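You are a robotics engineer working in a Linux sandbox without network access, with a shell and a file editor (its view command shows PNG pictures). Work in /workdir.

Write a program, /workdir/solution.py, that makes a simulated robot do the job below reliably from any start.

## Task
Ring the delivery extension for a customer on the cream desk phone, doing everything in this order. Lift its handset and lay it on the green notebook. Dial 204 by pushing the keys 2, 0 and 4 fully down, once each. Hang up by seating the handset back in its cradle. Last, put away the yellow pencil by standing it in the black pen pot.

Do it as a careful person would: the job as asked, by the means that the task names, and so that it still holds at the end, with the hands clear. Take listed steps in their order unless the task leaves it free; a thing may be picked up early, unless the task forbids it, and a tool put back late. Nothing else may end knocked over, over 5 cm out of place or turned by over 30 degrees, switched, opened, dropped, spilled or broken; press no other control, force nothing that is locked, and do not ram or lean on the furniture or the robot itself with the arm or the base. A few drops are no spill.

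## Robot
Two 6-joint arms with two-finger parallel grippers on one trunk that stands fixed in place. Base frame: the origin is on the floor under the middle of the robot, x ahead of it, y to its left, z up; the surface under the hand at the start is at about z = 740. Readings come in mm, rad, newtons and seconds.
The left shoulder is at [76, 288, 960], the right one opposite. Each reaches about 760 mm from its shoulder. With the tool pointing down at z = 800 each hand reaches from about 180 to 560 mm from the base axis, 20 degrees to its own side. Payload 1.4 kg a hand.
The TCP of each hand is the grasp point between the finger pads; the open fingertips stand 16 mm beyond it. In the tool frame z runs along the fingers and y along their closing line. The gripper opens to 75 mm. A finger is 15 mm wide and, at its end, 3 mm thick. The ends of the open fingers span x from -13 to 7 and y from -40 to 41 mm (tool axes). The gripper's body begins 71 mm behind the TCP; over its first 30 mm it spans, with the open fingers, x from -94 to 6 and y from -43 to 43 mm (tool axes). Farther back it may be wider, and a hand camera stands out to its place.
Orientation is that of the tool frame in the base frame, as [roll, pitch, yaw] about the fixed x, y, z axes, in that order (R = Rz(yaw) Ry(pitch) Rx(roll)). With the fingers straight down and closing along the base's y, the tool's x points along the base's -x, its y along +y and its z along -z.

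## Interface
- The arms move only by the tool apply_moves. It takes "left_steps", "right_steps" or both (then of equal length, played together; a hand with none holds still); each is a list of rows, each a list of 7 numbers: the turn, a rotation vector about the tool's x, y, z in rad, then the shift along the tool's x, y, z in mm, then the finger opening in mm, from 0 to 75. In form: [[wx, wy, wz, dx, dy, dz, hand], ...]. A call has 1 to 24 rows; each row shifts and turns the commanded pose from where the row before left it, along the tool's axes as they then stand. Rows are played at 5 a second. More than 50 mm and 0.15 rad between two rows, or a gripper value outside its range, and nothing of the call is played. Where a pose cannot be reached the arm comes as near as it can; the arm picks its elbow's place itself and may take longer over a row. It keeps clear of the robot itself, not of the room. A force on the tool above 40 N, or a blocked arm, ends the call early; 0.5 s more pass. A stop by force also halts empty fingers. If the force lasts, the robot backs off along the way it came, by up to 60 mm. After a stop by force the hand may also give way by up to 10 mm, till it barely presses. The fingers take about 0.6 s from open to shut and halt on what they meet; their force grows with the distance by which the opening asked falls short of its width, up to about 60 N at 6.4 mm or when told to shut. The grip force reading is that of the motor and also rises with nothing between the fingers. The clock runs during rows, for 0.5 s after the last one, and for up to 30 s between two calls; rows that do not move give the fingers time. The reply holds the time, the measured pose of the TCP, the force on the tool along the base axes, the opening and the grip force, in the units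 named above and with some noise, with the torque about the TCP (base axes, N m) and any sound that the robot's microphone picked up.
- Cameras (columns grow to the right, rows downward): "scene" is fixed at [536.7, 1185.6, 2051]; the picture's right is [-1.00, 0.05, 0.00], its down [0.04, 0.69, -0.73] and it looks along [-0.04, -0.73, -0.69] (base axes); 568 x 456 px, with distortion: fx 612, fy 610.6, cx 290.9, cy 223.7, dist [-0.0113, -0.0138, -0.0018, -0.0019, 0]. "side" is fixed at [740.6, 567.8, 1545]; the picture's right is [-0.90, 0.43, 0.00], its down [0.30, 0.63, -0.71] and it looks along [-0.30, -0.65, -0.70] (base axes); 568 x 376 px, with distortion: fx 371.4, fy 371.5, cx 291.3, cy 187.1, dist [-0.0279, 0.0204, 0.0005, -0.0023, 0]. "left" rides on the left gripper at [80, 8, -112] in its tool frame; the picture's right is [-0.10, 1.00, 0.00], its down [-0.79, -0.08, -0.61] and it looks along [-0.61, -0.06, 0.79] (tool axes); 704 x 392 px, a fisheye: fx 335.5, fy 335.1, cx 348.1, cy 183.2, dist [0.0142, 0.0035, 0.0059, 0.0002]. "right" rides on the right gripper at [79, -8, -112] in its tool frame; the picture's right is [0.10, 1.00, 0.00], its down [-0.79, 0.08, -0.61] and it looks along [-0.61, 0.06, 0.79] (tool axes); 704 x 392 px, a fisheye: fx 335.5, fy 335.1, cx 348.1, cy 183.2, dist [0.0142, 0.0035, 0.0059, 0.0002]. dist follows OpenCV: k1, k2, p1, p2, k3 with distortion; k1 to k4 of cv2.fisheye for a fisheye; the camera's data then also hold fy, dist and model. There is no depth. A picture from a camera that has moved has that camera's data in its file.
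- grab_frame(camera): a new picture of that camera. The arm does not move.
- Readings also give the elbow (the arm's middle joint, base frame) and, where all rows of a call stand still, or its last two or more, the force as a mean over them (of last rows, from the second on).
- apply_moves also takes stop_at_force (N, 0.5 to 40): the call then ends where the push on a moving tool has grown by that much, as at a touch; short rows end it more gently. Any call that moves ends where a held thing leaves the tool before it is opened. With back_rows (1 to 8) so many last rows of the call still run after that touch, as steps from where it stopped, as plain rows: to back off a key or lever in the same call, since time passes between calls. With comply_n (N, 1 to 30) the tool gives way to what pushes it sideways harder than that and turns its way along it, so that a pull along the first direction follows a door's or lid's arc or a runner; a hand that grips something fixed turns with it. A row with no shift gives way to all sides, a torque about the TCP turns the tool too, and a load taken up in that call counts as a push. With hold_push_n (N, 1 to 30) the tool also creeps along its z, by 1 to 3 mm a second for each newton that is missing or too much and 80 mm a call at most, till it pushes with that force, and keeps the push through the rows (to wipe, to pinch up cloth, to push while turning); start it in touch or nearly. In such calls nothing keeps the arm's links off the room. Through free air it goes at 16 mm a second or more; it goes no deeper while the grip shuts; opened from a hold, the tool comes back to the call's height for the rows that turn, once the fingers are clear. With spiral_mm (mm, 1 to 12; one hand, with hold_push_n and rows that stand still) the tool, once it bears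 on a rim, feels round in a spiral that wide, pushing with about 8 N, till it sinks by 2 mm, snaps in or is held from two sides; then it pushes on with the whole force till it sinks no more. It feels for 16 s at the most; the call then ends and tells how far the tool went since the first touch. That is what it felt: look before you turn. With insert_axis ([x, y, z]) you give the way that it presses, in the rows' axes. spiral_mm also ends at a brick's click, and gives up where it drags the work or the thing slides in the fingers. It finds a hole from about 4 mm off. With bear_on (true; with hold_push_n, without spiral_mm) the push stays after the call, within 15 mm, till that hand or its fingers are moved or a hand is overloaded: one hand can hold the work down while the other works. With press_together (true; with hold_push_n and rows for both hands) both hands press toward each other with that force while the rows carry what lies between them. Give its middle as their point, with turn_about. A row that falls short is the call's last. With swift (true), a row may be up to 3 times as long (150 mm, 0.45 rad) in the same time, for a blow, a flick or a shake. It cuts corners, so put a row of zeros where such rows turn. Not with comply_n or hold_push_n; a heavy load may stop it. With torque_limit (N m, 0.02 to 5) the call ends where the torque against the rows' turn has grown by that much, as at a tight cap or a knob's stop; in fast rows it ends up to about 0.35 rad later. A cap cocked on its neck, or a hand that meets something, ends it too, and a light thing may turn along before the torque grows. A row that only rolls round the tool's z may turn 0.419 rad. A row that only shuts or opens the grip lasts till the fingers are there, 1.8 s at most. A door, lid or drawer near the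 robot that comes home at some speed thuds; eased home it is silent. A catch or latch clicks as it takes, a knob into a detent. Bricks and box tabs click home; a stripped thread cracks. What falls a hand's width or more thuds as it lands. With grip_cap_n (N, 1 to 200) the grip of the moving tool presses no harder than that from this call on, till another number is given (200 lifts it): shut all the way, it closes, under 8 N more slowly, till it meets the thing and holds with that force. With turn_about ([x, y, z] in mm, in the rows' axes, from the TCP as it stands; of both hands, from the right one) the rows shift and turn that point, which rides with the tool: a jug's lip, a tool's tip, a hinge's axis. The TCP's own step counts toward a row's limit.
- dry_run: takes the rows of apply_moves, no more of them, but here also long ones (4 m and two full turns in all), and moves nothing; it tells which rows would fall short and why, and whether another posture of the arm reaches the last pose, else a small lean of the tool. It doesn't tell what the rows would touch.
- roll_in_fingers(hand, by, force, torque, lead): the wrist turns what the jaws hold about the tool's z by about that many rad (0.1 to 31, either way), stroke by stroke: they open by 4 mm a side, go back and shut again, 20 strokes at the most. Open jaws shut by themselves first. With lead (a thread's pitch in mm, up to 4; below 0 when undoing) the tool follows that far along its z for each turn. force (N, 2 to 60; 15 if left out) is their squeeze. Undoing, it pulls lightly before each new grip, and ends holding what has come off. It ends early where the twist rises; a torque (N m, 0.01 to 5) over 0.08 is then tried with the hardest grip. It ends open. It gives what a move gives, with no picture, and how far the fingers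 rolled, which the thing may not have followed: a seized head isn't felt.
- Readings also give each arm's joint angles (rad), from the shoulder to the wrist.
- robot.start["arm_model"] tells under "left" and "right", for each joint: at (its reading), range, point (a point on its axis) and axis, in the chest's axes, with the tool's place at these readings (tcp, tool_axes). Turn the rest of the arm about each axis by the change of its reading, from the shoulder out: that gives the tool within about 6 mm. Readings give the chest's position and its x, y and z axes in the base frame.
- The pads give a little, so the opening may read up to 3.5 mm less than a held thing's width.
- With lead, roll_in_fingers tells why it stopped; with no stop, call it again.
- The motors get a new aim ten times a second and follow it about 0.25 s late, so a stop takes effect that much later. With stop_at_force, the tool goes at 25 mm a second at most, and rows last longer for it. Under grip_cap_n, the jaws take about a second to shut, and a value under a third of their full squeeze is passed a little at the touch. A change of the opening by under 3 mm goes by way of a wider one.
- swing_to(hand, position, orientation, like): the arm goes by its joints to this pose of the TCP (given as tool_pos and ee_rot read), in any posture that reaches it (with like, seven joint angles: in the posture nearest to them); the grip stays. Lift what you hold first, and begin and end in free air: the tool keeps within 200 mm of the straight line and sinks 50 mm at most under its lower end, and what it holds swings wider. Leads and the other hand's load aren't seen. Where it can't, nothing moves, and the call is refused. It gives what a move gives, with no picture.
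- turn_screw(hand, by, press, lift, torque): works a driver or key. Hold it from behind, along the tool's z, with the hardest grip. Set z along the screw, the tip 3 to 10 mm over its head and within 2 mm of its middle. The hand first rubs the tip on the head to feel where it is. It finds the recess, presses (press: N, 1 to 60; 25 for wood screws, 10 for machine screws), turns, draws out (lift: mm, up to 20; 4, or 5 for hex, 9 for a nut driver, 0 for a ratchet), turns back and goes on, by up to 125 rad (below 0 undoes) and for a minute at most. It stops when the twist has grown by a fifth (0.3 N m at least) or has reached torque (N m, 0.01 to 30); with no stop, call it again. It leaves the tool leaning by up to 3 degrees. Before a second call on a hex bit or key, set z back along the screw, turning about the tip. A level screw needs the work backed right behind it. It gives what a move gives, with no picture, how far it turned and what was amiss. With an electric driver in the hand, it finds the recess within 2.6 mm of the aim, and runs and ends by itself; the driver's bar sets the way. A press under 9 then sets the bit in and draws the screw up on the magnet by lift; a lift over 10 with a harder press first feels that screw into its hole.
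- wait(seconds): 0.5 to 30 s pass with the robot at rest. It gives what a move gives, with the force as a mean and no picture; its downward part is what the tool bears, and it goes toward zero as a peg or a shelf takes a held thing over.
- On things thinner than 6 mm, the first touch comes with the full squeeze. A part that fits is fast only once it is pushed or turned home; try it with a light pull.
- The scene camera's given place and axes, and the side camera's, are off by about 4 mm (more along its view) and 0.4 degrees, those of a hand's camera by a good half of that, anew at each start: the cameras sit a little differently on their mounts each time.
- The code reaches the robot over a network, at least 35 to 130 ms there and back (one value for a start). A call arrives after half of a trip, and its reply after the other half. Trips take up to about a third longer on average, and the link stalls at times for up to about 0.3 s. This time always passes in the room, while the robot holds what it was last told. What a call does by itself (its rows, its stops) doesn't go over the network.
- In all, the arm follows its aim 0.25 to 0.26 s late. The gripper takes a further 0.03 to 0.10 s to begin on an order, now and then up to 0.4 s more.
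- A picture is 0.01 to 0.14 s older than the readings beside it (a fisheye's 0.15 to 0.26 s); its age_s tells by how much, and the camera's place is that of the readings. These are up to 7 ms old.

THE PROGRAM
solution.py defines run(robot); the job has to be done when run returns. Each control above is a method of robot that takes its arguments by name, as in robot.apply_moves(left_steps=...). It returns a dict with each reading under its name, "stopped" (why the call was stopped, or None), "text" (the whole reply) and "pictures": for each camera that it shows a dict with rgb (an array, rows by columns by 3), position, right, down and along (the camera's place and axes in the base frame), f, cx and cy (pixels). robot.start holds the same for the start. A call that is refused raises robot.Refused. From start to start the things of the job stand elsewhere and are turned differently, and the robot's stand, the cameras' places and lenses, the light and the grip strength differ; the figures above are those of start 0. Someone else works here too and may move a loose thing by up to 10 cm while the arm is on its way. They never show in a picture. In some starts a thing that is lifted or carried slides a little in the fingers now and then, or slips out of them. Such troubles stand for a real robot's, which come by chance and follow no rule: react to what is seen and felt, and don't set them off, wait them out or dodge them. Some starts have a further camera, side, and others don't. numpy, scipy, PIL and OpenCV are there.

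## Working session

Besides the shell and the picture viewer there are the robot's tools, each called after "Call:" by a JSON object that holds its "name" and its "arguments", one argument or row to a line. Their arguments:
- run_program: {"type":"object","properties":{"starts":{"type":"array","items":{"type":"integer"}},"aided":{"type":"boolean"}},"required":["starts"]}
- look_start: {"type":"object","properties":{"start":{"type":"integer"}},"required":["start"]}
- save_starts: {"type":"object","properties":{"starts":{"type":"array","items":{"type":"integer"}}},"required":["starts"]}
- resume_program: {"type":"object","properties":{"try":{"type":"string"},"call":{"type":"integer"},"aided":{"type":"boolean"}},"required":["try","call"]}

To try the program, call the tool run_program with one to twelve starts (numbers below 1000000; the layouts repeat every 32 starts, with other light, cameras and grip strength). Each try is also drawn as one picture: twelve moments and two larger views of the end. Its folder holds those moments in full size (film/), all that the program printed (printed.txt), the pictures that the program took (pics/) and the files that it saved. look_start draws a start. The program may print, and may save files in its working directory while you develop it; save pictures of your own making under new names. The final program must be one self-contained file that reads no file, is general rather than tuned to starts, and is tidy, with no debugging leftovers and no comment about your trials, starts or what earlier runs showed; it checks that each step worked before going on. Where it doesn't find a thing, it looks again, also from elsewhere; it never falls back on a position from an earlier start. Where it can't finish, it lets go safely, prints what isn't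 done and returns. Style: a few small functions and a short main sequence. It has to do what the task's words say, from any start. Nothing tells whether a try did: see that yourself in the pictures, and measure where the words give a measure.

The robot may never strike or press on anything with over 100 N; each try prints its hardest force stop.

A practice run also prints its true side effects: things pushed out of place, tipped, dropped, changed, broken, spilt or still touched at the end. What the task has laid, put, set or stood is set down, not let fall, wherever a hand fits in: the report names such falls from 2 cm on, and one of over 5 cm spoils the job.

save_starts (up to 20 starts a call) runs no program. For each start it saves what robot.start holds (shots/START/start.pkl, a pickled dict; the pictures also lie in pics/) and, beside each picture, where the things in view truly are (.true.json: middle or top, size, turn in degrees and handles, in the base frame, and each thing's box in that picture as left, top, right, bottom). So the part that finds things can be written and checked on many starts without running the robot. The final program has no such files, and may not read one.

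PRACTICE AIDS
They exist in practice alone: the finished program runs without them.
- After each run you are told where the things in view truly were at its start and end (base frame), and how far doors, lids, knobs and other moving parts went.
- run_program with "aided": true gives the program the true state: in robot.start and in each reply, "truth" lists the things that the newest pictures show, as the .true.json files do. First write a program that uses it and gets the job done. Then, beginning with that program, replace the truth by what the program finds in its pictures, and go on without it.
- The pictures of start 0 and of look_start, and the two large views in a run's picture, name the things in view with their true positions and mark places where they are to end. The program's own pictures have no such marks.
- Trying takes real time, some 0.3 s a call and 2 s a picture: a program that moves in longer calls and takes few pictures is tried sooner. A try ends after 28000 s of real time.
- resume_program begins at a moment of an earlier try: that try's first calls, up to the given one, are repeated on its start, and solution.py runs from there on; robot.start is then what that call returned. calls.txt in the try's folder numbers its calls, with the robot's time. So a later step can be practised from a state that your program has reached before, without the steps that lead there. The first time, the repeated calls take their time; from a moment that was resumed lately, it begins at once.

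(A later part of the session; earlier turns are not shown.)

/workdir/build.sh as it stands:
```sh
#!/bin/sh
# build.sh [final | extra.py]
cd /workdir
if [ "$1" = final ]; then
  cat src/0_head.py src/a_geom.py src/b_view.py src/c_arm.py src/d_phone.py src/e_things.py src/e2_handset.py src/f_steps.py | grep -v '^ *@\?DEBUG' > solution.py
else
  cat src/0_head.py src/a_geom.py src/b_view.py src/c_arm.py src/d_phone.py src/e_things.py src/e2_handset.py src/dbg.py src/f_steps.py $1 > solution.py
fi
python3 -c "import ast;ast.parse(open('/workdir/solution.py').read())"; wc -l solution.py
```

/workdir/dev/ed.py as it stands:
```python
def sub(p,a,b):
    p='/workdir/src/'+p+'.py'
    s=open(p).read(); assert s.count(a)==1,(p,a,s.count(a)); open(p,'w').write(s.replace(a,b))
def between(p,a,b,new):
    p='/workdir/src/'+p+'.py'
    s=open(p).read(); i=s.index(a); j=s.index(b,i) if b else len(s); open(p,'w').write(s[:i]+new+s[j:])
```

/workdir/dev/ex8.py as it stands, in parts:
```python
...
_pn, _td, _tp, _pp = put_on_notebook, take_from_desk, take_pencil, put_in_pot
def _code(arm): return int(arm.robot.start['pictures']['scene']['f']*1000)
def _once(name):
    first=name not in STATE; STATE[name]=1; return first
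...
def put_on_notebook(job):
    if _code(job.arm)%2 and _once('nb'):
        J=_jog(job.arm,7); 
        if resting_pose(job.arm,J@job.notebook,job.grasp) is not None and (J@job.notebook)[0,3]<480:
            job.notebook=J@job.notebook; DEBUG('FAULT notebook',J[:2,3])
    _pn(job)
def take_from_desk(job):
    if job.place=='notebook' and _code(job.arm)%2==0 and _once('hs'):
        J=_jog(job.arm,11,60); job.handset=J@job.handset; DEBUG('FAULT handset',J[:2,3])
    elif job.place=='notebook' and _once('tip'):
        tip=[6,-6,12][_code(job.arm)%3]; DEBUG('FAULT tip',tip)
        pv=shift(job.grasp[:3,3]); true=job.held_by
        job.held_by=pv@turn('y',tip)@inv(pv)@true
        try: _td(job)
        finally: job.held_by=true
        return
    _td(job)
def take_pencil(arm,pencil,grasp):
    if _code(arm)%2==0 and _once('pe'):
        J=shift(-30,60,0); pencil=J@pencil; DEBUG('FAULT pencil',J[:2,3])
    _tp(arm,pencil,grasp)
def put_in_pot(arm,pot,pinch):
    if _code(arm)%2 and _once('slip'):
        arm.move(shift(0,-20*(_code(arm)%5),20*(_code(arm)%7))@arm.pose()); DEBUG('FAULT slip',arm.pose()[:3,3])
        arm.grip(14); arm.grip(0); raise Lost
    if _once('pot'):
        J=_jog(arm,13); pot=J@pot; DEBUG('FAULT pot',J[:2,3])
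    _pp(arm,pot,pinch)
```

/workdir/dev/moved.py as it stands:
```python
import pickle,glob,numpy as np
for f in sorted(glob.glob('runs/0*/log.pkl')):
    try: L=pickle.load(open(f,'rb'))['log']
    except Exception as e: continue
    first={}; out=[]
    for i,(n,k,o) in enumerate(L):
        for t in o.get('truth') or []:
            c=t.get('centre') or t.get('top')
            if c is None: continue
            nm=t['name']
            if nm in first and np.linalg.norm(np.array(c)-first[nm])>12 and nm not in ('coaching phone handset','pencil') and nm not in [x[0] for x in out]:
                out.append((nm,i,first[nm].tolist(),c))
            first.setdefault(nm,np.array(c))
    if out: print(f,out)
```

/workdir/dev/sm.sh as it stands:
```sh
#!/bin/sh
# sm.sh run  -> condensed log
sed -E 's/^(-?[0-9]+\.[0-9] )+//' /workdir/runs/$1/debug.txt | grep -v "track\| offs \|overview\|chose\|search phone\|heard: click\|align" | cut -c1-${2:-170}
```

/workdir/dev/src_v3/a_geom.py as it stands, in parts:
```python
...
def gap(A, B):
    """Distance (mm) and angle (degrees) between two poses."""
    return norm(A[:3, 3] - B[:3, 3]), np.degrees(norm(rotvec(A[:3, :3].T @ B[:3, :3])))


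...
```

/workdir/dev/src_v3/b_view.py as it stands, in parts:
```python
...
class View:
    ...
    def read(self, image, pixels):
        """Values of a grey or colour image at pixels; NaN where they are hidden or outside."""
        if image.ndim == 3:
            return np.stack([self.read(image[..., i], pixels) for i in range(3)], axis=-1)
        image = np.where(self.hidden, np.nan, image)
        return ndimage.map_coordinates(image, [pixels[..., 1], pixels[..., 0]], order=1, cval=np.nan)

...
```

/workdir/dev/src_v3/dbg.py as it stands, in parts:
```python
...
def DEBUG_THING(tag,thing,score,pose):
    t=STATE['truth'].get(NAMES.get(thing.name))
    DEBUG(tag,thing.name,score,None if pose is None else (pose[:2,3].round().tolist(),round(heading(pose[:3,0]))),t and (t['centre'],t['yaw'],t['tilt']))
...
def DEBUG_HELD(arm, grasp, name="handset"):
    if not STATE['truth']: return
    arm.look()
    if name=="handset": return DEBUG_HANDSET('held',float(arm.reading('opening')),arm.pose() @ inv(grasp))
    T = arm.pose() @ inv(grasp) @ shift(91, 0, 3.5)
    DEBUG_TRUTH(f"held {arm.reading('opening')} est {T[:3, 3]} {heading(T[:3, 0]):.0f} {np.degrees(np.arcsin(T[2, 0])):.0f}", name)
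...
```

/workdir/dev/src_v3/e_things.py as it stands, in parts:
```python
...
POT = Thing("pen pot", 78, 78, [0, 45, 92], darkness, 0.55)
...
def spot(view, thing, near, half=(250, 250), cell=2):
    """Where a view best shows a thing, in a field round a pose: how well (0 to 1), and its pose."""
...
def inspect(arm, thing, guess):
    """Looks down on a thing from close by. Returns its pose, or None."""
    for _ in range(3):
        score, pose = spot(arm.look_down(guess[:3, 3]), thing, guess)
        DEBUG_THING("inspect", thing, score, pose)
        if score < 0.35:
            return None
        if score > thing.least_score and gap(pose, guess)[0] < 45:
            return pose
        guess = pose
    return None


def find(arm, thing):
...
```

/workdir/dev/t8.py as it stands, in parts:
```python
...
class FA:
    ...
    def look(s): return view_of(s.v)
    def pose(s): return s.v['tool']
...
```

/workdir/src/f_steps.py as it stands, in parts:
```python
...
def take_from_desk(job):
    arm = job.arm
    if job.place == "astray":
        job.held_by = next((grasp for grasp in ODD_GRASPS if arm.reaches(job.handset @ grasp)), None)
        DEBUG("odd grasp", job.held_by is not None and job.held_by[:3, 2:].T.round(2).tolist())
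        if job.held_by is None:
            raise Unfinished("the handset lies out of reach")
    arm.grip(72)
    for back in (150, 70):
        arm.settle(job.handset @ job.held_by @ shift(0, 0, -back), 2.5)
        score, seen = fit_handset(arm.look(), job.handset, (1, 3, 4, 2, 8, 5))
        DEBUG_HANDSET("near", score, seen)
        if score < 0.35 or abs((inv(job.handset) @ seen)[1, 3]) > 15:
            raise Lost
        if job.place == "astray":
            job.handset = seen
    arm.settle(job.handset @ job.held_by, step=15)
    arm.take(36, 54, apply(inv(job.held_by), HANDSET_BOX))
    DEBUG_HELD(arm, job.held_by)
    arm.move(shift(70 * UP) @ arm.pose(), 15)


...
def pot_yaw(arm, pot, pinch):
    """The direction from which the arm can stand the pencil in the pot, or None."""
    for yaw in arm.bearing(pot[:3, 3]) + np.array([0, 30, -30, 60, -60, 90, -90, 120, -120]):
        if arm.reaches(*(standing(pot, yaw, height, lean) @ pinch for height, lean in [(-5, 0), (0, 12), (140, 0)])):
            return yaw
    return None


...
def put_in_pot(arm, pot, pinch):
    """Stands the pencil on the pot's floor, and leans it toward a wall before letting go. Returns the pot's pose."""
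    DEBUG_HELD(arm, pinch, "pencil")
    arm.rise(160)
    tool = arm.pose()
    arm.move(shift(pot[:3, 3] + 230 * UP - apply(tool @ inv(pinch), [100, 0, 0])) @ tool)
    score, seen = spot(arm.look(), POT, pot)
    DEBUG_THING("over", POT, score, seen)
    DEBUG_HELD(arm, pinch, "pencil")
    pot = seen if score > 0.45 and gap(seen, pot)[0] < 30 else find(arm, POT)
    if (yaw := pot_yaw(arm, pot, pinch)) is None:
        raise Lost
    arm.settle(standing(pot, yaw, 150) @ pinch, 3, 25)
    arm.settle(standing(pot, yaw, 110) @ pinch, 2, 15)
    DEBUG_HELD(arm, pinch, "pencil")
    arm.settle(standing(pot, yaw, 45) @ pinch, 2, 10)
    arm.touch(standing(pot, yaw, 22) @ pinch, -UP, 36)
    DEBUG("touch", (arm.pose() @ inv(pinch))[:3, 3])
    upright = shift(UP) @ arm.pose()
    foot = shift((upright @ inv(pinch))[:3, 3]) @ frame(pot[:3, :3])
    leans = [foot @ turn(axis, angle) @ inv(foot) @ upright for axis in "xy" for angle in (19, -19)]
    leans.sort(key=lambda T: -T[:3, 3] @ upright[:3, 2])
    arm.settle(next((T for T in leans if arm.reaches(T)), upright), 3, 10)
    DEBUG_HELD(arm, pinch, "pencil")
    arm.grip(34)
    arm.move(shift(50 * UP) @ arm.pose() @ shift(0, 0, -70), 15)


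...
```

```bash
cd /workdir; sed -i "s/nm not in ('coaching phone handset','pencil')/nm in ('notebook','pen pot','coaching phone cradle')/" dev/moved.py; python3 dev/moved.py 2>&1 | cut -c1-300 | tail -30
python3 - <<'E'
import sys; sys.path.insert(0,'dev')
from ed import *
sub('f_steps','''    score, seen = spot(arm.look(), POT, pot)
    DEBUG_THING("over", POT, score, seen)
    DEBUG_HELD(arm, pinch, "pencil")
    pot = seen if score > 0.45 and gap(seen, pot)[0] < 30 else find(arm, POT)
    if (yaw := pot_yaw(arm, pot, pinch)) is None:
        raise Lost
''','''    last, (score, pot) = pot, spot(arm.look(), POT, pot, (110, 110))
    DEBUG_THING("over", POT, score, pot)
    DEBUG_HELD(arm, pinch, "pencil")
    if score < 0.4 or gap(pot, last)[0] > 30 or (yaw := pot_yaw(arm, pot, pinch)) is None:
        raise Lost
''')
sub('f_steps',''', and leans it toward a wall before letting go. Returns the pot's pose."""''',''', and leans it toward a wall before letting go."""''')
sub('e_things','''        if score < 0.35:
            return None
''','''        if score < 0.35 or pose[0, 3] < 260:
            return None
''')
sub('f_steps','''        if score < 0.35 or abs((inv(job.handset) @ seen)[1, 3]) > 15:''','''        if score < (0.5 if back > 100 else 0.35) or abs((inv(job.handset) @ seen)[1, 3]) > 15:''')
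E
```

```text
runs/010_start26/log.pkl [('pen pot', 125, [491.0, -153.0, 787.0], [479.0, -158.0, 787.0])]
runs/014_start17/log.pkl [('coaching phone cradle', 236, [696.0, -11.0, 844.0], [707.0, -5.0, 844.0])]
runs/014_start33/log.pkl [('coaching phone cradle', 301, [696.0, 39.0, 844.0], [709.0, 45.0, 844.0])]
runs/014_start38/log.pkl [('coaching phone cradle', 229, [696.0, 39.0, 844.0], [707.0, 45.0, 844.0])]
runs/014_start48/log.pkl [('coaching phone cradle', 328, [696.0, 39.0, 844.0], [707.0, 45.0, 844.0])]
runs/014_start49/log.pkl [('coaching phone cradle', 216, [696.0, -11.0, 844.0], [707.0, -6.0, 844.0])]
runs/014_start81/log.pkl [('coaching phone cradle', 272, [696.0, -11.0, 844.0], [708.0, -5.0, 844.0])]
```

```bash
cd /workdir; sed -i "s/\['f'\]\*1000)/['f']*10+0.5)/" dev/ex8.py; python3 - <<'E'
s=open('/workdir/dev/ex8.py').read()
s=s.replace("if _code(job.arm)%2 and _once('nb')","if _once('nb')").replace("if job.place=='notebook' and _code(job.arm)%2==0 and _once('hs')","if job.place=='notebook' and _code(job.arm)%3==0 and _once('hs')").replace("elif job.place=='notebook' and _once('tip')","elif False").replace("if _code(arm)%2==0 and _once('pe')","if False").replace("if _code(arm)%2 and _once('slip')","if _once('slip')")
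open('/workdir/dev/ex9.py','w').write(s)
E
./build.sh dev/ex9.py
```

```text
1287 solution.py
```

Call:
{"name": "run_program", "arguments": {
  "starts": [127,128,129,130,131,133],
  "aided": true
}}

```text
start 127: the program ran to its end; ended at 549 s after 519 calls; force stops 0; side effects: none; picture: runs/020_start127/film.png
truly, at the start (base frame, mm): coaching phone handset middle [681.0, 39.0, 856.0], turned -90.0 degrees; notebook middle [415.0, 222.0, 746.0], turned -136.0 degrees; coaching phone two key middle [676.0, -64.0, 823.0], slid to 0.0 (shut 0.0, open 2.0); coaching phone zero key middle [641.0, -64.0, 780.0], slid to 0.0 (shut 0.0, open 2.0); coaching phone four key middle [665.0, -43.0, 809.0], slid to 0.0 (shut 0.0, open 2.0); coaching phone cradle top [696.0, 39.0, 844.0], turned -90.0 degrees; pencil middle [350.0, -141.0, 743.0], turned 180.0 degrees; pen pot middle [432.0, -344.0, 787.0], turned 90.0 degrees; ballpoint middle [410.0, -356.0, 805.0], turned -180.0 degrees; ballpoint middle [454.0, -356.0, 805.0], turned -180.0 degrees; mug middle [590.0, -220.0, 787.0], turned 20.0 degrees
truly, at the end (base frame, mm): coaching phone handset middle [681.0, 42.0, 856.0], turned -90.0 degrees; notebook middle [415.0, 222.0, 746.0], turned -136.0 degrees; coaching phone two key middle [677.0, -64.0, 823.0], slid to 0.0 (shut 0.0, open 2.0); coaching phone zero key middle [641.0, -64.0, 780.0], slid to 0.0 (shut 0.0, open 2.0); coaching phone four key middle [665.0, -43.0, 809.0], slid to 0.0 (shut 0.0, open 2.0); coaching phone cradle top [696.0, 39.0, 844.0], turned -90.0 degrees; pencil middle [454.0, -359.0, 818.0], turned 93.0 degrees; pen pot middle [435.0, -346.0, 787.0], turned 91.0 degrees; ballpoint middle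 [413.0, -358.0, 805.0], turned -179.0 degrees; ballpoint middle [467.0, -353.0, 803.0], turned 174.0 degrees; sponge middle [560.0, -360.0, 756.0]; mug middle [590.0, -220.0, 787.0], turned 20.0 degrees
truly, parts that move: coaching phone two key slides from 0 (shut) to 2 (open) mm: 0 at the start, 0 to 1.5 on the way, 0 at the end; coaching phone zero key slides from 0 (shut) to 2 (open) mm: 0 at the start, 0 to 1.5 on the way, 0 at the end; coaching phone four key slides from 0 (shut) to 2 (open) mm: 0 at the start, 0 to 1.5 on the way, 0 at the end; coaching phone redial key slides from 0 (shut) to 2 (open) mm: 0 at the start, 0 to 0 on the way, 0 at the end; coaching phone star key slides from 0 (shut) to 2 (open) mm: 0 at the start, 0 to 0 on the way, 0 at the end; coaching phone mail key slides from 0 (shut) to 2 (open) mm: 0 at the start, 0 to 0 on the way, 0 at the end; coaching phone seven key slides from 0 (shut) to 2 (open) mm: 0 at the start, 0 to 0 on the way, 0 at the end; coaching phone one key slides from 0 (shut) to 2 (open) mm: 0 at the start, 0 to 0 on the way, 0 at the end

start 128: the program ran to its end; ended at 539 s after 478 calls; force stops 0; side effects: none; picture: runs/020_start128/film.png
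truly, at the start (base frame, mm): coaching phone handset middle [681.0, 89.0, 856.0], turned -90.0 degrees; notebook middle [371.0, 176.0, 746.0], turned 111.0 degrees; coaching phone two key middle [676.0, -14.0, 823.0], slid to 0.0 (shut 0.0, open 2.0); coaching phone zero key middle [641.0, -14.0, 780.0], slid to 0.0 (shut 0.0, open 2.0); coaching phone four key middle [665.0, 7.0, 809.0], slid to 0.0 (shut 0.0, open 2.0); coaching phone cradle top [696.0, 89.0, 844.0], turned -90.0 degrees; pencil middle [350.0, -91.0, 743.0], turned 180.0 degrees; pen pot middle [400.0, -248.0, 787.0], turned 180.0 degrees; ballpoint middle [412.0, -226.0, 805.0], turned -90.0 degrees; ballpoint middle [412.0, -270.0, 805.0], turned -90.0 degrees; mug middle [590.0, -170.0, 787.0], turned 20.0 degrees; sponge middle [560.0, -310.0, 756.0]
truly, at the end (base frame, mm): coaching phone handset middle [681.0, 86.0, 856.0], turned -90.0 degrees; notebook middle [370.0, 176.0, 746.0], turned 111.0 degrees; coaching phone two key middle [677.0, -14.0, 823.0], slid to 0.0 (shut 0.0, open 2.0); coaching phone zero key middle [641.0, -14.0, 780.0], slid to 0.0 (shut 0.0, open 2.0); coaching phone four key middle [665.0, 7.0, 809.0], slid to 0.0 (shut 0.0, open 2.0); coaching phone cradle top [696.0, 89.0, 844.0], turned -90.0 degrees; pencil middle [417.0, -261.0, 821.0], turned 153.0 degrees; pen pot middle [395.0, -247.0, 787.0], turned -178.0 degrees; ballpoint middle [390.0, -243.0, 798.0], turned -1.0 degrees; ballpoint middle [400.0, -236.0, 800.0], turned -103.0 degrees; sponge middle [560.0, -310.0, 756.0]; mug middle [590.0, -170.0, 787.0], turned 20.0 degrees
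truly, parts that move: coaching phone two key slides from 0 (shut) to 2 (open) mm: 0 at the start, 0 to 1.5 on the way, 0 at the end; coaching phone zero key slides from 0 (shut) to 2 (open) mm: 0 at the start, 0 to 1.5 on the way, 0 at the end; coaching phone four key slides from 0 (shut) to 2 (open) mm: 0 at the start, 0 to 1.5 on the way, 0 at the end; coaching phone redial key slides from 0 (shut) to 2 (open) mm: 0 at the start, 0 to 0 on the way, 0 at the end; coaching phone star key slides from 0 (shut) to 2 (open) mm: 0 at the start, 0 to 0 on the way, 0 at the end; coaching phone seven key slides from 0 (shut) to 2 (open) mm: 0 at the start, 0 to 0 on the way, 0 at the end; coaching phone mail key slides from 0 (shut) to 2 (open) mm: 0 at the start, 0 to 0 on the way, 0 at the end; coaching phone eight key slides from 0 (shut) to 2 (open) mm: 0 at the start, 0 to 0 on the way, 0 at the end

start 129: the program ran to its end; ended at 557 s after 509 calls; force stops 0; side effects: pen pot tipped; pen pot was pushed out of place; ballpoint was pushed out of place; picture: runs/020_start129/film.png
truly, at the start (base frame, mm): coaching phone handset middle [681.0, 39.0, 856.0], turned -90.0 degrees; notebook middle [388.0, 127.0, 746.0], turned -70.0 degrees; coaching phone two key middle [676.0, -64.0, 823.0], slid to 0.0 (shut 0.0, open 2.0); coaching phone zero key middle [641.0, -64.0, 780.0], slid to 0.0 (shut 0.0, open 2.0); coaching phone four key middle [665.0, -43.0, 809.0], slid to 0.0 (shut 0.0, open 2.0); coaching phone cradle top [696.0, 39.0, 844.0], turned -90.0 degrees; pencil middle [350.0, -141.0, 743.0], turned 180.0 degrees; pen pot middle [423.0, -236.0, 787.0], turned -25.0 degrees; ballpoint middle [421.0, -211.0, 805.0],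 turned 65.0 degrees; ballpoint middle [402.0, -251.0, 805.0], turned 65.0 degrees; mug middle [590.0, -220.0, 787.0], turned 20.0 degrees
truly, at the end (base frame, mm): coaching phone handset middle [681.0, 43.0, 856.0], turned -90.0 degrees; notebook middle [388.0, 127.0, 746.0], turned -70.0 degrees; coaching phone two key middle [676.0, -64.0, 823.0], slid to 0.0 (shut 0.0, open 2.0); coaching phone zero key middle [641.0, -64.0, 780.0], slid to 0.0 (shut 0.0, open 2.0); coaching phone four key middle [665.0, -43.0, 809.0], slid to 0.0 (shut 0.0, open 2.0); coaching phone cradle top [696.0, 39.0, 844.0], turned -90.0 degrees; pencil middle [345.0, -220.0, 754.0], turned 179.0 degrees; pen pot middle [409.0, -221.0, 779.0], turned -178.0 degrees; ballpoint middle [378.0, -236.0, 747.0], turned 86.0 degrees; ballpoint middle [384.0, -212.0, 747.0], turned -80.0 degrees; sponge middle [560.0, -360.0, 756.0]; mug middle [590.0, -220.0, 787.0], turned 20.0 degrees
truly, parts that move: coaching phone two key slides from 0 (shut) to 2 (open) mm: 0 at the start, 0 to 1.5 on the way, 0 at the end; coaching phone zero key slides from 0 (shut) to 2 (open) mm: 0 at the start, 0 to 1.5 on the way, 0 at the end; coaching phone four key slides from 0 (shut) to 2 (open) mm: 0 at the start, 0 to 1.4 on the way, 0 at the end; coaching phone redial key slides from 0 (shut) to 2 (open) mm: 0 at the start, 0 to 0 on the way, 0 at the end; coaching phone star key slides from 0 (shut) to 2 (open) mm: 0 at the start, 0 to 0 on the way, 0 at the end; coaching phone mail key slides from 0 (shut) to 2 (open) mm: 0 at the start, 0 to 0 on the way, 0 at the end; coaching phone seven key slides from 0 (shut) to 2 (open) mm: 0 at the start, 0 to 0 on the way, 0 at the end; coaching phone eight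 key slides from 0 (shut) to 2 (open) mm: 0 at the start, 0 to 0 on the way, 0 at the end

start 130: the program ran to its end; ended at 533 s after 493 calls; force stops 0; side effects: none; picture: runs/020_start130/film.png
truly, at the start (base frame, mm): coaching phone handset middle [731.0, 39.0, 856.0], turned -90.0 degrees; notebook middle [435.0, 184.0, 746.0], turned 103.0 degrees; coaching phone two key middle [726.0, -64.0, 823.0], slid to 0.0 (shut 0.0, open 2.0); coaching phone zero key middle [691.0, -64.0, 780.0], slid to 0.0 (shut 0.0, open 2.0); coaching phone four key middle [715.0, -43.0, 809.0], slid to 0.0 (shut 0.0, open 2.0); coaching phone cradle top [746.0, 39.0, 844.0], turned -90.0 degrees; pencil middle [400.0, -141.0, 743.0], turned -180.0 degrees; pen pot middle [488.0, -244.0, 787.0], turned -82.0 degrees; ballpoint middle [464.0, -235.0, 805.0], turned 8.0 degrees; ballpoint middle [508.0, -229.0, 805.0], turned 8.0 degrees
truly, at the end (base frame, mm): coaching phone handset middle [731.0, 40.0, 856.0], turned -90.0 degrees; notebook middle [435.0, 184.0, 746.0], turned 103.0 degrees; coaching phone two key middle [726.0, -64.0, 823.0], slid to 0.0 (shut 0.0, open 2.0); coaching phone zero key middle [691.0, -64.0, 780.0], slid to 0.0 (shut 0.0, open 2.0); coaching phone four key middle [715.0, -43.0, 809.0], slid to 0.0 (shut 0.0, open 2.0); coaching phone cradle top [746.0, 39.0, 844.0], turned -90.0 degrees; pencil middle [510.0, -245.0, 818.0], turned 98.0 degrees; pen pot middle [491.0, -244.0, 787.0], turned -81.0 degrees; ballpoint middle [465.0, -239.0, 803.0], turned 7.0 degrees; ballpoint middle [515.0, -232.0, 803.0], turned 15.0 degrees
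truly, parts that move: coaching phone two key slides from 0 (shut) to 2 (open) mm: 0 at the start, 0 to 1.5 on the way, 0 at the end; coaching phone zero key slides from 0 (shut) to 2 (open) mm: 0 at the start, 0 to 1.5 on the way, 0 at the end; coaching phone four key slides from 0 (shut) to 2 (open) mm: 0 at the start, 0 to 1.5 on the way, 0 at the end; coaching phone redial key slides from 0 (shut) to 2 (open) mm: 0 at the start, 0 to 0 on the way, 0 at the end; coaching phone star key slides from 0 (shut) to 2 (open) mm: 0 at the start, 0 to 0 on the way, 0 at the end; coaching phone mail key slides from 0 (shut) to 2 (open) mm: 0 at the start, 0 to 0 on the way, 0 at the end; coaching phone seven key slides from 0 (shut) to 2 (open) mm: 0 at the start, 0 to 0 on the way, 0 at the end; coaching phone speaker key slides from 0 (shut) to 2 (open) mm: 0 at the start, 0 to 0 on the way, 0 at the end

start 131: the program ran to its end; ended at 608 s after 526 calls; force stops 0; side effects: pen pot tipped; pen pot was pushed out of place; picture: runs/020_start131/film.png
truly, at the start (base frame, mm): coaching phone handset middle [681.0, 139.0, 856.0], turned -90.0 degrees; notebook middle [349.0, 250.0, 746.0], turned -88.0 degrees; coaching phone two key middle [676.0, 36.0, 823.0], slid to 0.0 (shut 0.0, open 2.0); coaching phone zero key middle [641.0, 36.0, 780.0], slid to 0.0 (shut 0.0, open 2.0); coaching phone four key middle [665.0, 57.0, 809.0], slid to 0.0 (shut 0.0, open 2.0); coaching phone cradle top [696.0, 139.0, 844.0], turned -90.0 degrees; pencil middle [350.0, -41.0, 743.0], turned -180.0 degrees; pen pot middle [368.0, -202.0, 787.0], turned -8.0 degrees; ballpoint middle [353.0, -222.0, 805.0], turned 82.0 degrees; ballpoint middle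 [359.0, -179.0, 805.0], turned 82.0 degrees; sponge middle [560.0, -260.0, 756.0]; ticket card middle [570.0, -430.0, 740.0], turned -87.0 degrees; mug middle [590.0, -120.0, 787.0], turned 20.0 degrees; ink pad middle [714.0, -270.0, 748.0], turned -90.0 degrees; extension card middle [560.0, -590.0, 740.0], turned -94.0 degrees; pencil middle [715.0, -445.0, 743.0], turned 178.0 degrees
truly, at the end (base frame, mm): coaching phone handset middle [681.0, 137.0, 856.0], turned -90.0 degrees; notebook middle [349.0, 250.0, 746.0], turned -88.0 degrees; coaching phone two key middle [676.0, 36.0, 823.0], slid to 0.0 (shut 0.0, open 2.0); coaching phone zero key middle [641.0, 36.0, 780.0], slid to 0.0 (shut 0.0, open 2.0); coaching phone four key middle [665.0, 57.0, 809.0], slid to 0.0 (shut 0.0, open 2.0); coaching phone cradle top [696.0, 139.0, 844.0], turned -90.0 degrees; pencil middle [471.0, -156.0, 830.0], turned 121.0 degrees; pen pot middle [389.0, -176.0, 779.0], turned 24.0 degrees; ballpoint middle [370.0, -160.0, 747.0], turned 49.0 degrees; ballpoint middle [393.0, -133.0, 747.0], turned -155.0 degrees; sponge middle [560.0, -260.0, 756.0]
truly, parts that move: coaching phone two key slides from 0 (shut) to 2 (open) mm: 0 at the start, 0 to 1.5 on the way, 0 at the end; coaching phone zero key slides from 0 (shut) to 2 (open) mm: 0 at the start, 0 to 1.5 on the way, 0 at the end; coaching phone four key slides from 0 (shut) to 2 (open) mm: 0 at the start, 0 to 1.5 on the way, 0 at the end; coaching phone star key slides from 0 (shut) to 2 (open) mm: 0 at the start, 0 to 0 on the way, 0 at the end; coaching phone redial key slides from 0 (shut) to 2 (open) mm: 0 at the start, 0 to 0 on the way, 0 at the end; coaching phone seven key slides from 0 (shut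) to 2 (open) mm: 0 at the start, 0 to 0 on the way, 0 at the end; coaching phone mail key slides from 0 (shut) to 2 (open) mm: 0 at the start, 0 to 0 on the way, 0 at the end; coaching phone eight key slides from 0 (shut) to 2 (open) mm: 0 at the start, 0 to 0 on the way, 0 at the end

start 133: the program ran to its end; ended at 500 s after 454 calls; force stops 0; side effects: pen pot tipped; pen pot was pushed out of place; picture: runs/020_start133/film.png
truly, at the start (base frame, mm): coaching phone handset middle [681.0, 89.0, 856.0], turned -90.0 degrees; notebook middle [390.0, 212.0, 746.0], turned 179.0 degrees; coaching phone two key middle [676.0, -14.0, 823.0], slid to 0.0 (shut 0.0, open 2.0); coaching phone zero key middle [641.0, -14.0, 780.0], slid to 0.0 (shut 0.0, open 2.0); coaching phone four key middle [665.0, 7.0, 809.0], slid to 0.0 (shut 0.0, open 2.0); coaching phone cradle top [696.0, 89.0, 844.0], turned -90.0 degrees; pencil middle [350.0, -91.0, 743.0], turned -180.0 degrees; pen pot middle [421.0, -159.0, 787.0], turned 21.0 degrees; ballpoint middle [418.0, -184.0, 805.0], turned 112.0 degrees; ballpoint middle [402.0, -143.0, 805.0], turned 112.0 degrees; sponge middle [560.0, -310.0, 756.0]; mug middle [590.0, -170.0, 787.0], turned 20.0 degrees; ticket card middle [570.0, -480.0, 740.0], turned -87.0 degrees; ink pad middle [714.0, -320.0, 748.0], turned -90.0 degrees; coaching phone speaker key middle [641.0, -69.0, 780.0], slid to 0.0 (shut 0.0, open 2.0); coaching phone mute key middle [658.0, -69.0, 801.0], slid to 0.0 (shut 0.0, open 2.0)
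truly, at the end (base frame, mm): coaching phone handset middle [681.0, 93.0, 856.0], turned -90.0 degrees; notebook middle [390.0, 212.0, 746.0], turned 179.0 degrees; coaching phone two key middle [677.0, -14.0, 823.0], slid to 0.0 (shut 0.0, open 2.0); coaching phone zero key middle [641.0, -13.0, 780.0], slid to 0.0 (shut 0.0, open 2.0); coaching phone four key middle [665.0, 7.0, 809.0], slid to 0.0 (shut 0.0, open 2.0); coaching phone cradle top [696.0, 89.0, 844.0], turned -90.0 degrees; pencil middle [351.0, -87.0, 750.0], turned 177.0 degrees; pen pot middle [407.0, -179.0, 779.0], turned 155.0 degrees; ballpoint middle [357.0, -178.0, 747.0], turned 78.0 degrees; ballpoint middle [372.0, -147.0, 747.0], turned 71.0 degrees; sponge middle [560.0, -310.0, 756.0]; mug middle [590.0, -170.0, 787.0], turned 20.0 degrees
truly, parts that move: coaching phone two key slides from 0 (shut) to 2 (open) mm: 0 at the start, 0 to 1.5 on the way, 0 at the end; coaching phone zero key slides from 0 (shut) to 2 (open) mm: 0 at the start, 0 to 1.5 on the way, 0 at the end; coaching phone four key slides from 0 (shut) to 2 (open) mm: 0 at the start, 0 to 1.5 on the way, 0 at the end; coaching phone speaker key slides from 0 (shut) to 2 (open) mm: 0 at the start, 0 to 0 on the way, 0 at the end; coaching phone mute key slides from 0 (shut) to 2 (open) mm: 0 at the start, 0 to 0 on the way, 0 at the end; coaching phone redial key slides from 0 (shut) to 2 (open) mm: 0 at the start, 0 to 0 on the way, 0 at the end; coaching phone star key slides from 0 (shut) to 2 (open) mm: 0 at the start, 0 to 0 on the way, 0 at the end; coaching phone seven key slides from 0 (shut) to 2 (open) mm: 0 at the start, 0 to 0 on the way, 0 at the end
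```

```bash
cd /workdir; for s in 129 131 133 128; do echo == $s; dev/sm.sh 020_start$s 150| sed -n '/stow_pencil/,$p' | head -50; done; grep -h "FAULT note" -A8 runs/020_start12[789]/debug.txt | cut -c1-150 | sed -E 's/^(-?[0-9]+\.[0-9] )+//' | head -40
```

```text
== 129
[354] ===== stow_pencil
[360] inspect pen pot 0.78 ([422.0, -238.0], 65) ([423.0, -236.0, 787.0], -25.0, 0)
[365] inspect yellow pencil 0.87 ([349.0, -147.0], 90) ([350.0, -141.0, 743.0], 180.0, 90)
[365] pinch [-0.4  0.  -0.9] clear 25.34
[373] near yellow pencil 0.78 ([349.0, -147.0], 90) ([350.0, -141.0, 743.0], 180.0, 90)
[377] near yellow pencil 0.69 ([347.0, -147.0], 88) ([350.0, -141.0, 743.0], 180.0, 90)
[387] touch [-0.6  0.6  4.6]
[389] take 5.9
[391] FAULT slip [ 349.  -169.7  793.3]
[399] in pot? 0.92 0.0
[399] stowed pencil ([349.0, -220.0, 743.0], 178.0, 90)
[404] inspect pen pot 0.94 ([422.0, -240.0], 65) ([423.0, -236.0, 787.0], -25.0, 0)
[409] inspect yellow pencil 0.88 ([345.0, -229.0], 88) ([349.0, -220.0, 743.0], 178.0, 90)
[409] pinch [-0.4  0.  -0.9] clear 8.85
[414] near yellow pencil 0.8 ([347.0, -215.0], 88) ([349.0, -220.0, 743.0], 178.0, 90)
[417] near yellow pencil 0.7 ([345.0, -223.0], 88) ([349.0, -220.0, 743.0], 178.0, 90)
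[429] touch [ 0.4 -0.4  3.3]
[431] take 5.9
[432] FAULT pot [ 79.5 -42.3]
[434] held 5.9 est [ 345.  -223.5  779.6] 87 0 pencil ([348.0, -220.0, 776.0], 178.0, 90)
[438] over pen pot 0.85 ([423.0, -238.0], 65) ([423.0, -236.0, 787.0], -25.0, 0)
[440] held 5.9 est [ 499.  -300.4  958.1] 92 2 pencil ([499.0, -296.0, 957.0], -177.0, 92)
[459] in pot? 0.45 0.04
[459] stowed pencil ([345.0, -220.0, 754.0], 179.0, 83)
[464] inspect pen pot 0.65 ([399.0, -231.0], 85) ([409.0, -221.0, 779.0], -178.0, 90)
[467] inspect pen pot 0.53 ([183.0, -125.0], 82) ([409.0, -221.0, 779.0], -178.0, 90)
[471] inspect pen pot 0.37 ([415.0, -247.0], 10) ([409.0, -221.0, 779.0], -178.0, 90)
[474] inspect pen pot 0.43 ([193.0, -97.0], 72) ([409.0, -221.0, 779.0], -178.0, 90)
[480] inspect pen pot 0.52 ([185.0, -116.0], 82) ([409.0, -221.0, 779.0], -178.0, 90)
[486] inspect pen pot 0.54 ([159.0, 389.0], 0) ([409.0, -221.0, 779.0], -178.0, 90)
[492] inspect pen pot 0.68 ([185.0, 383.0], 88) ([409.0, -221.0, 779.0], -178.0, 90)
[498] inspect pen pot 0.48 ([400.0, -232.0], 85) ([409.0, -221.0, 779.0], -178.0, 90)
[501] inspect pen pot 0.51 ([184.0, -110.0], 82) ([409.0, -221.0, 779.0], -178.0, 90)
[507] inspect pen pot 0.54 ([171.0, 389.0], 0) ([409.0, -221.0, 779.0], -178.0, 90)
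Not done: stand the pencil in the pot (the pen pot was not found).
== 131
[333] ===== stow_pencil
[339] inspect pen pot 0.63 ([368.0, -206.0], 80) ([368.0, -202.0, 787.0], -8.0, 0)
[344] inspect yellow pencil 0.68 ([350.0, -46.0], 90) ([350.0, -41.0, 743.0], -180.0, 90)
[344] pinch [-0.3  0.  -1. ] clear 79.14
[353] near yellow pencil 0.69 ([348.0, -48.0], 90) ([350.0, -41.0, 743.0], -180.0, 90)
[356] near yellow pencil 0.67 ([348.0, -46.0], 90) ([350.0, -41.0, 743.0], -180.0, 90)
[367] touch [0.5 0.2 4.4]
[369] take 6.2
[371] FAULT slip [345.1   7.2 847.5]
[379] in pot? 0.93 0.0
[379] stowed pencil ([347.0, -44.0, 743.0], -179.0, 90)
[384] inspect pen pot 0.93 ([366.0, -206.0], 82) ([368.0, -202.0, 787.0], -8.0, 0)
[389] inspect yellow pencil 0.85 ([347.0, -49.0], 90) ([347.0, -44.0, 743.0], -179.0, 90)
[389] pinch [-0.3  0.  -1. ] clear 78.97
[398] near yellow pencil 0.69 ([347.0, -51.0], 90) ([347.0, -44.0, 743.0], -179.0, 90)
[404] near yellow pencil 0.69 ([345.0, -49.0], 90) ([347.0, -44.0, 743.0], -179.0, 90)
[416] touch [-0.9  0.5  4.2]
[418] take 6.2
[419] FAULT pot [ -7.8 -89.7]
[421] held 6.2 est [342.8 -51.  780. ] 90 -1 pencil ([345.0, -45.0, 774.0], -180.0, 90)
[425] over pen pot 0.54 ([366.0, -216.0], 82) ([368.0, -202.0, 787.0], -8.0, 0)
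[427] held 6.2 est [ 360.1 -302.9  974.7] 91 3 pencil ([360.0, -295.0, 971.0], -178.0, 94)
[442] in pot? 0.63 0.0
[442] stowed pencil ([342.0, -45.0, 743.0], -180.0, 90)
[447] inspect pen pot 0.57 ([-11.0, 386.0], 0) ([371.0, -179.0, 779.0], 23.0, 90)
[451] inspect pen pot 0.66 ([147.0, -403.0], 0) ([371.0, -179.0, 779.0], 23.0, 90)
[457] inspect pen pot 0.68 ([361.0, -187.0], 12) ([371.0, -179.0, 779.0], 23.0, 90)
[462] inspect yellow pencil 0.87 ([341.0, -51.0], 90) ([342.0, -45.0, 743.0], -180.0, 90)
[462] pinch [-0.3  0.  -1. ] clear 60.75
[471] near yellow pencil 0.71 ([341.0, -51.0], 90) ([342.0, -45.0, 743.0], -180.0, 90)
[477] near yellow pencil 0.67 ([341.0, -49.0], 90) ([342.0, -45.0, 743.0], -180.0, 90)
[488] touch [-0.6  1.   4.6]
[490] take 6.2
[493] held 6.2 est [340.3 -50.  781.3] 90 -0 pencil ([342.0, -47.0, 774.0], -179.0, 90)
[497] over pen pot 0.64 ([371.0, -187.0], 12) ([371.0, -179.0, 779.0], 23.0, 90)
[499] held 6.2 est [ 359.2 -199.3  969. ] 92 4 pencil ([359.0, -194.0, 964.0], -170.0, 95)
[503] held 6.2 est [ 370.6 -187.1  939.4] -25 89 pencil ([370.0, -188.0, 942.0], -160.0, 179)
[509]   ! 584.5 None ["right hand out of reach, approached as far as the arm can: row 2 (row 2: the arm would meet the robot's body; short by 4.0 mm a
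[510]   ! 585.4 None ["right hand out of reach, approached as far as the arm can: row 1 (row 1: the arm would meet the robot's body; short by 41.0 mm 
[510] touch [ 394.1 -181.7  801.7]
[517] held 5.7 est [ 415.2 -176.7  897.5] 16 78 pencil ([416.0, -174.0, 907.0], -171.0, 168)
[524] in pot? 0.62 0.06
[524] stowed pencil ([471.0, -156.0, 830.0], 121.0, 97)
== 133
[302] ===== stow_pencil
[308] inspect pen pot 0.69 ([417.0, -161.0], 20) ([421.0, -159.0, 787.0], 21.0, 0)
[313] inspect yellow pencil 0.86 ([348.0, -95.0], 90) ([350.0, -91.0, 743.0], -180.0, 90)
[313] pinch [-0.4  0.  -0.9] clear 22.26
[322] near yellow pencil 0.75 ([348.0, -99.0], 90) ([350.0, -91.0, 743.0], -180.0, 90)
[326] near yellow pencil 0.69 ([348.0, -99.0], 90) ([350.0, -91.0, 743.0], -180.0, 90)
[337] touch [ 0.8 -1.3  3.7]
[339] take 6.1
[341] FAULT slip [350.6 -40.2 789.6]
[349] in pot? 0.94 0.0
[349] stowed pencil ([352.0, -92.0, 743.0], 180.0, 90)
[354] inspect pen pot 0.96 ([419.0, -159.0], 20) ([421.0, -159.0, 787.0], 21.0, 0)
[359] inspect yellow pencil 0.87 ([349.0, -95.0], 90) ([352.0, -92.0, 743.0], 180.0, 90)
[359] pinch [-0.4  0.  -0.9] clear 20.72
[368] near yellow pencil 0.71 ([351.0, -101.0], 90) ([352.0, -92.0, 743.0], 180.0, 90)
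[371] near yellow pencil 0.67 ([349.0, -99.0], 88) ([352.0, -92.0, 743.0], 180.0, 90)
[383] touch [-1.5  1.   4. ]
[385] take 6.1
[386] FAULT pot [-30.8  84.6]
[388] held 6.1 est [349.  -98.9 779. ] 87 0 pencil ([351.0, -91.0, 774.0], 178.0, 90)
[392] over pen pot 0.32 ([402.0, -134.0], 60) ([421.0, -159.0, 787.0], 21.0, 0)
[394] held 6.1 est [387.3 -95.9 943.4] 94 12 pencil ([386.0, -88.0, 941.0], -177.0, 101)
[410] in pot? 0.45 0.0
[410] stowed pencil ([351.0, -87.0, 750.0], 177.0, 86)
[415] inspect pen pot 0.51 ([188.0, -100.0], 80) ([407.0, -179.0, 779.0], 155.0, 90)
[419] inspect pen pot 0.52 ([189.0, -97.0], 80) ([407.0, -179.0, 779.0], 155.0, 90)
[425] inspect pen pot 0.47 ([189.0, -1.0], 0) ([407.0, -179.0, 779.0], 155.0, 90)
[431] inspect pen pot 0.51 ([185.0, -91.0], 82) ([407.0, -179.0, 779.0], 155.0, 90)
[437] inspect pen pot 0.47 ([395.0, -195.0], 65) ([407.0, -179.0, 779.0], 155.0, 90)
[440] inspect pen pot 0.49 ([183.0, 15.0], 0) ([407.0, -179.0, 779.0], 155.0, 90)
[446] inspect pen pot 0.78 ([179.0, 386.0], 88) ([407.0, -179.0, 779.0], 155.0, 90)
[452] inspect pen pot 0.7 ([175.0, 380.0], 88) ([407.0, -179.0, 779.0], 155.0, 90)
Not done: stand the pencil in the pot (the pen pot was not found).
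== 128
[311] ===== stow_pencil
[317] inspect pen pot 0.73 ([398.0, -247.0], 7) ([400.0, -248.0, 787.0], 180.0, 0)
[322] inspect yellow pencil 0.88 ([351.0, -96.0], 90) ([350.0, -91.0, 743.0], 180.0, 90)
[322] pinch [-0.4  0.  -0.9] clear 98.41
[331] near yellow pencil 0.8 ([349.0, -94.0], 90) ([350.0, -91.0, 743.0], 180.0, 90)
[334] near yellow pencil 0.73 ([347.0, -92.0], 90) ([350.0, -91.0, 743.0], 180.0, 90)
[344] touch [0.4 0.2 4.8]
[346] take 6.1
[348] FAULT slip [343.1 -77.2 911.1]
[349]   ! 385.2 None ['heard: thud']
[356] in pot? 0.89 0.0
[356] stowed pencil ([344.0, -132.0, 743.0], -179.0, 90)
[361] inspect pen pot 0.88 ([400.0, -249.0], 0) ([400.0, -248.0, 787.0], 180.0, 0)
[366] inspect yellow pencil 0.89 ([345.0, -137.0], 90) ([344.0, -132.0, 743.0], -179.0, 90)
[366] pinch [-0.4  0.  -0.9] clear 58.23
[372] near yellow pencil 0.79 ([343.0, -135.0], 90) ([344.0, -132.0, 743.0], -179.0, 90)
[375] near yellow pencil 0.72 ([341.0, -133.0], 90) ([344.0, -132.0, 743.0], -179.0, 90)
[385] touch [-1.5  1.6  4.6]
[387] take 6.1
[388] FAULT pot [77.1 46.4]
[390] held 6.1 est [ 340.3 -134.7  781.1] 90 -0 pencil ([343.0, -132.0, 775.0], -179.0, 90)
[394] over pen pot 0.74 ([401.0, -257.0], 10) ([400.0, -248.0, 787.0], 180.0, 0)
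[396] held 6.1 est [ 474.8 -218.9  956.6] 94 3 pencil ([474.0, -212.0, 954.0], -176.0, 93)
[407] in pot? 0.88 0.0
[407] stowed pencil ([331.0, -131.0, 743.0], 178.0, 90)
[412] inspect pen pot 0.89 ([391.0, -249.0], 0) ([391.0, -248.0, 787.0], -179.0, 0)
[417] inspect yellow pencil 0.89 ([331.0, -138.0], 88) ([331.0, -131.0, 743.0], 178.0, 90)
[417] pinch [-0.4  0.  -0.9] clear 56.01
[422] near yellow pencil 0.84 ([329.0, -136.0], 88) ([331.0, -131.0, 743.0], 178.0, 90)
[425] near yellow pencil 0.75 ([327.0, -134.0], 88) ([331.0, -131.0, 743.0], 178.0, 90)
[435] touch [1.5 0.4 3.8]
[437] take 6.1
[440] held 6.1 est [ 326.8 -131.6  780.3] 87 0 pencil ([330.0, -130.0, 775.0], 177.0, 90)
[444] over pen pot 0.72 ([391.0, -251.0], 0) ([391.0, -248.0, 787.0], -179.0, 0)
[446] held 6.1 est [ 389.4 -260.3  965.4] 89 2 pencil ([390.0, -255.0, 962.0], 174.0, 92)
[451] held 6.1 est [ 390.3 -251.7  940.7] -81 90 pencil ([389.0, -251.0, 944.0], 68.0, 179)
[466] touch [ 400.2 -251.   740.8]
[469] held 6.1 est [ 424.7 -251.5  828.5] 1 72 pencil ([426.0, -254.0, 832.0], 70.0, 162)
[476] in pot? 0.8 0.16
[476] stowed pencil ([417.0, -261.0, 821.0], 153.0, 146)
[59] FAULT notebook [-89.7  -7.8]
[63] held handset 41.6 [317.5 205.2 799.3] -32 0 err [-0.1 -0.7 -2.2 -0.5 -0.2 -0.7]
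[80] touch [ 3.8 -0.5 -2.7]
[83] held handset 41.6 [323.3 205.3 750.8] -31 0 err [-0.1 -1.  -1.7  0.1  1.  -1.4]
[84] let go at [323.4 205.4 750.8]
[90] under green notebook 0.7 ([409.0, 218.0], 132) ([415.0, 222.0, 746.0], -136.0, 0)
[90] on notebook? handset 0.45 [326.4 203.9 753. ] -33 0 err [ 7.   5.7 -0.1  1.  15.  -1.7]
[99] search handset 0.91 [319.9 195.8 752.5] 149 0 err [  5.6 -10.4  -1.   23.8 -20.9 175.3]
[102] under green notebook 0.68 ([409.0, 218.0], 132) ([415.0, 222.0, 746.0], -136.0, 0)
--
[63] FAULT notebook [ 88.3 -17.2]
[69] held handset 41.6 [454.  158.3 797.7] 6 0 err [ 1.   0.2 -1.8 -0.  -0.   0.2]
[85] touch [-1.3  0.2 -0.9]
[88] held handset 41.6 [451.6 159.2 752.3] 7 0 err [ 1.7  0.2 -2.2 -0.3  0.2 -0.5]
[89] let go at [451.8 159.2 752.4]
[95] under green notebook 0.64 ([368.0, 179.0], 20) ([371.0, 176.0, 746.0], 111.0, 0)
[95] on notebook? handset 0.55 [450.6 159.3 753. ] 8 0 err [-0.2  0.7  4.5 -0.5  5.1  2.2]
[104] search handset 0.7 [446.  155.6 747.8] 6 -7 err [-2.3 -2.4 -0.7 -0.6 12.4  0.2]
[107] under green notebook 0.67 ([368.0, 177.0], 20) ([371.0, 176.0, 746.0], 111.0, 0)
--
[61] FAULT notebook [33.7 83.4]
[66] held handset 41.6 [416.5 203.  795.8] 4 0 err [-0.5 -0.8 -1.7 -0.3  0.1 -0.8]
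[81] touch [2.1 0.3 1.8]
[84] held handset 41.6 [421.4 204.8 755.2] 4 1 err [-0.9 -0.2 -2.3  0.1  1.  -1. ]
[85] let go at [421.3 205.1 755.2]
[91] under green notebook 0.74 ([386.0, 122.0], 20) ([388.0, 127.0, 746.0], -70.0, 0)
[91] on notebook? handset 0.73 [420.2 198.  753. ] 3 -1 err [-1.1 -5.  -2.3  0.2  7.8 -1.3]
[100] search handset 0.76 [425.1 195.9 743.9] 4 2 err [  1.3  -7.8 -11.8   1.    5.3   0.4]
[103] under green notebook 0.73 ([386.0, 122.0], 20) ([388.0, 127.0, 746.0], -70.0, 0)
```

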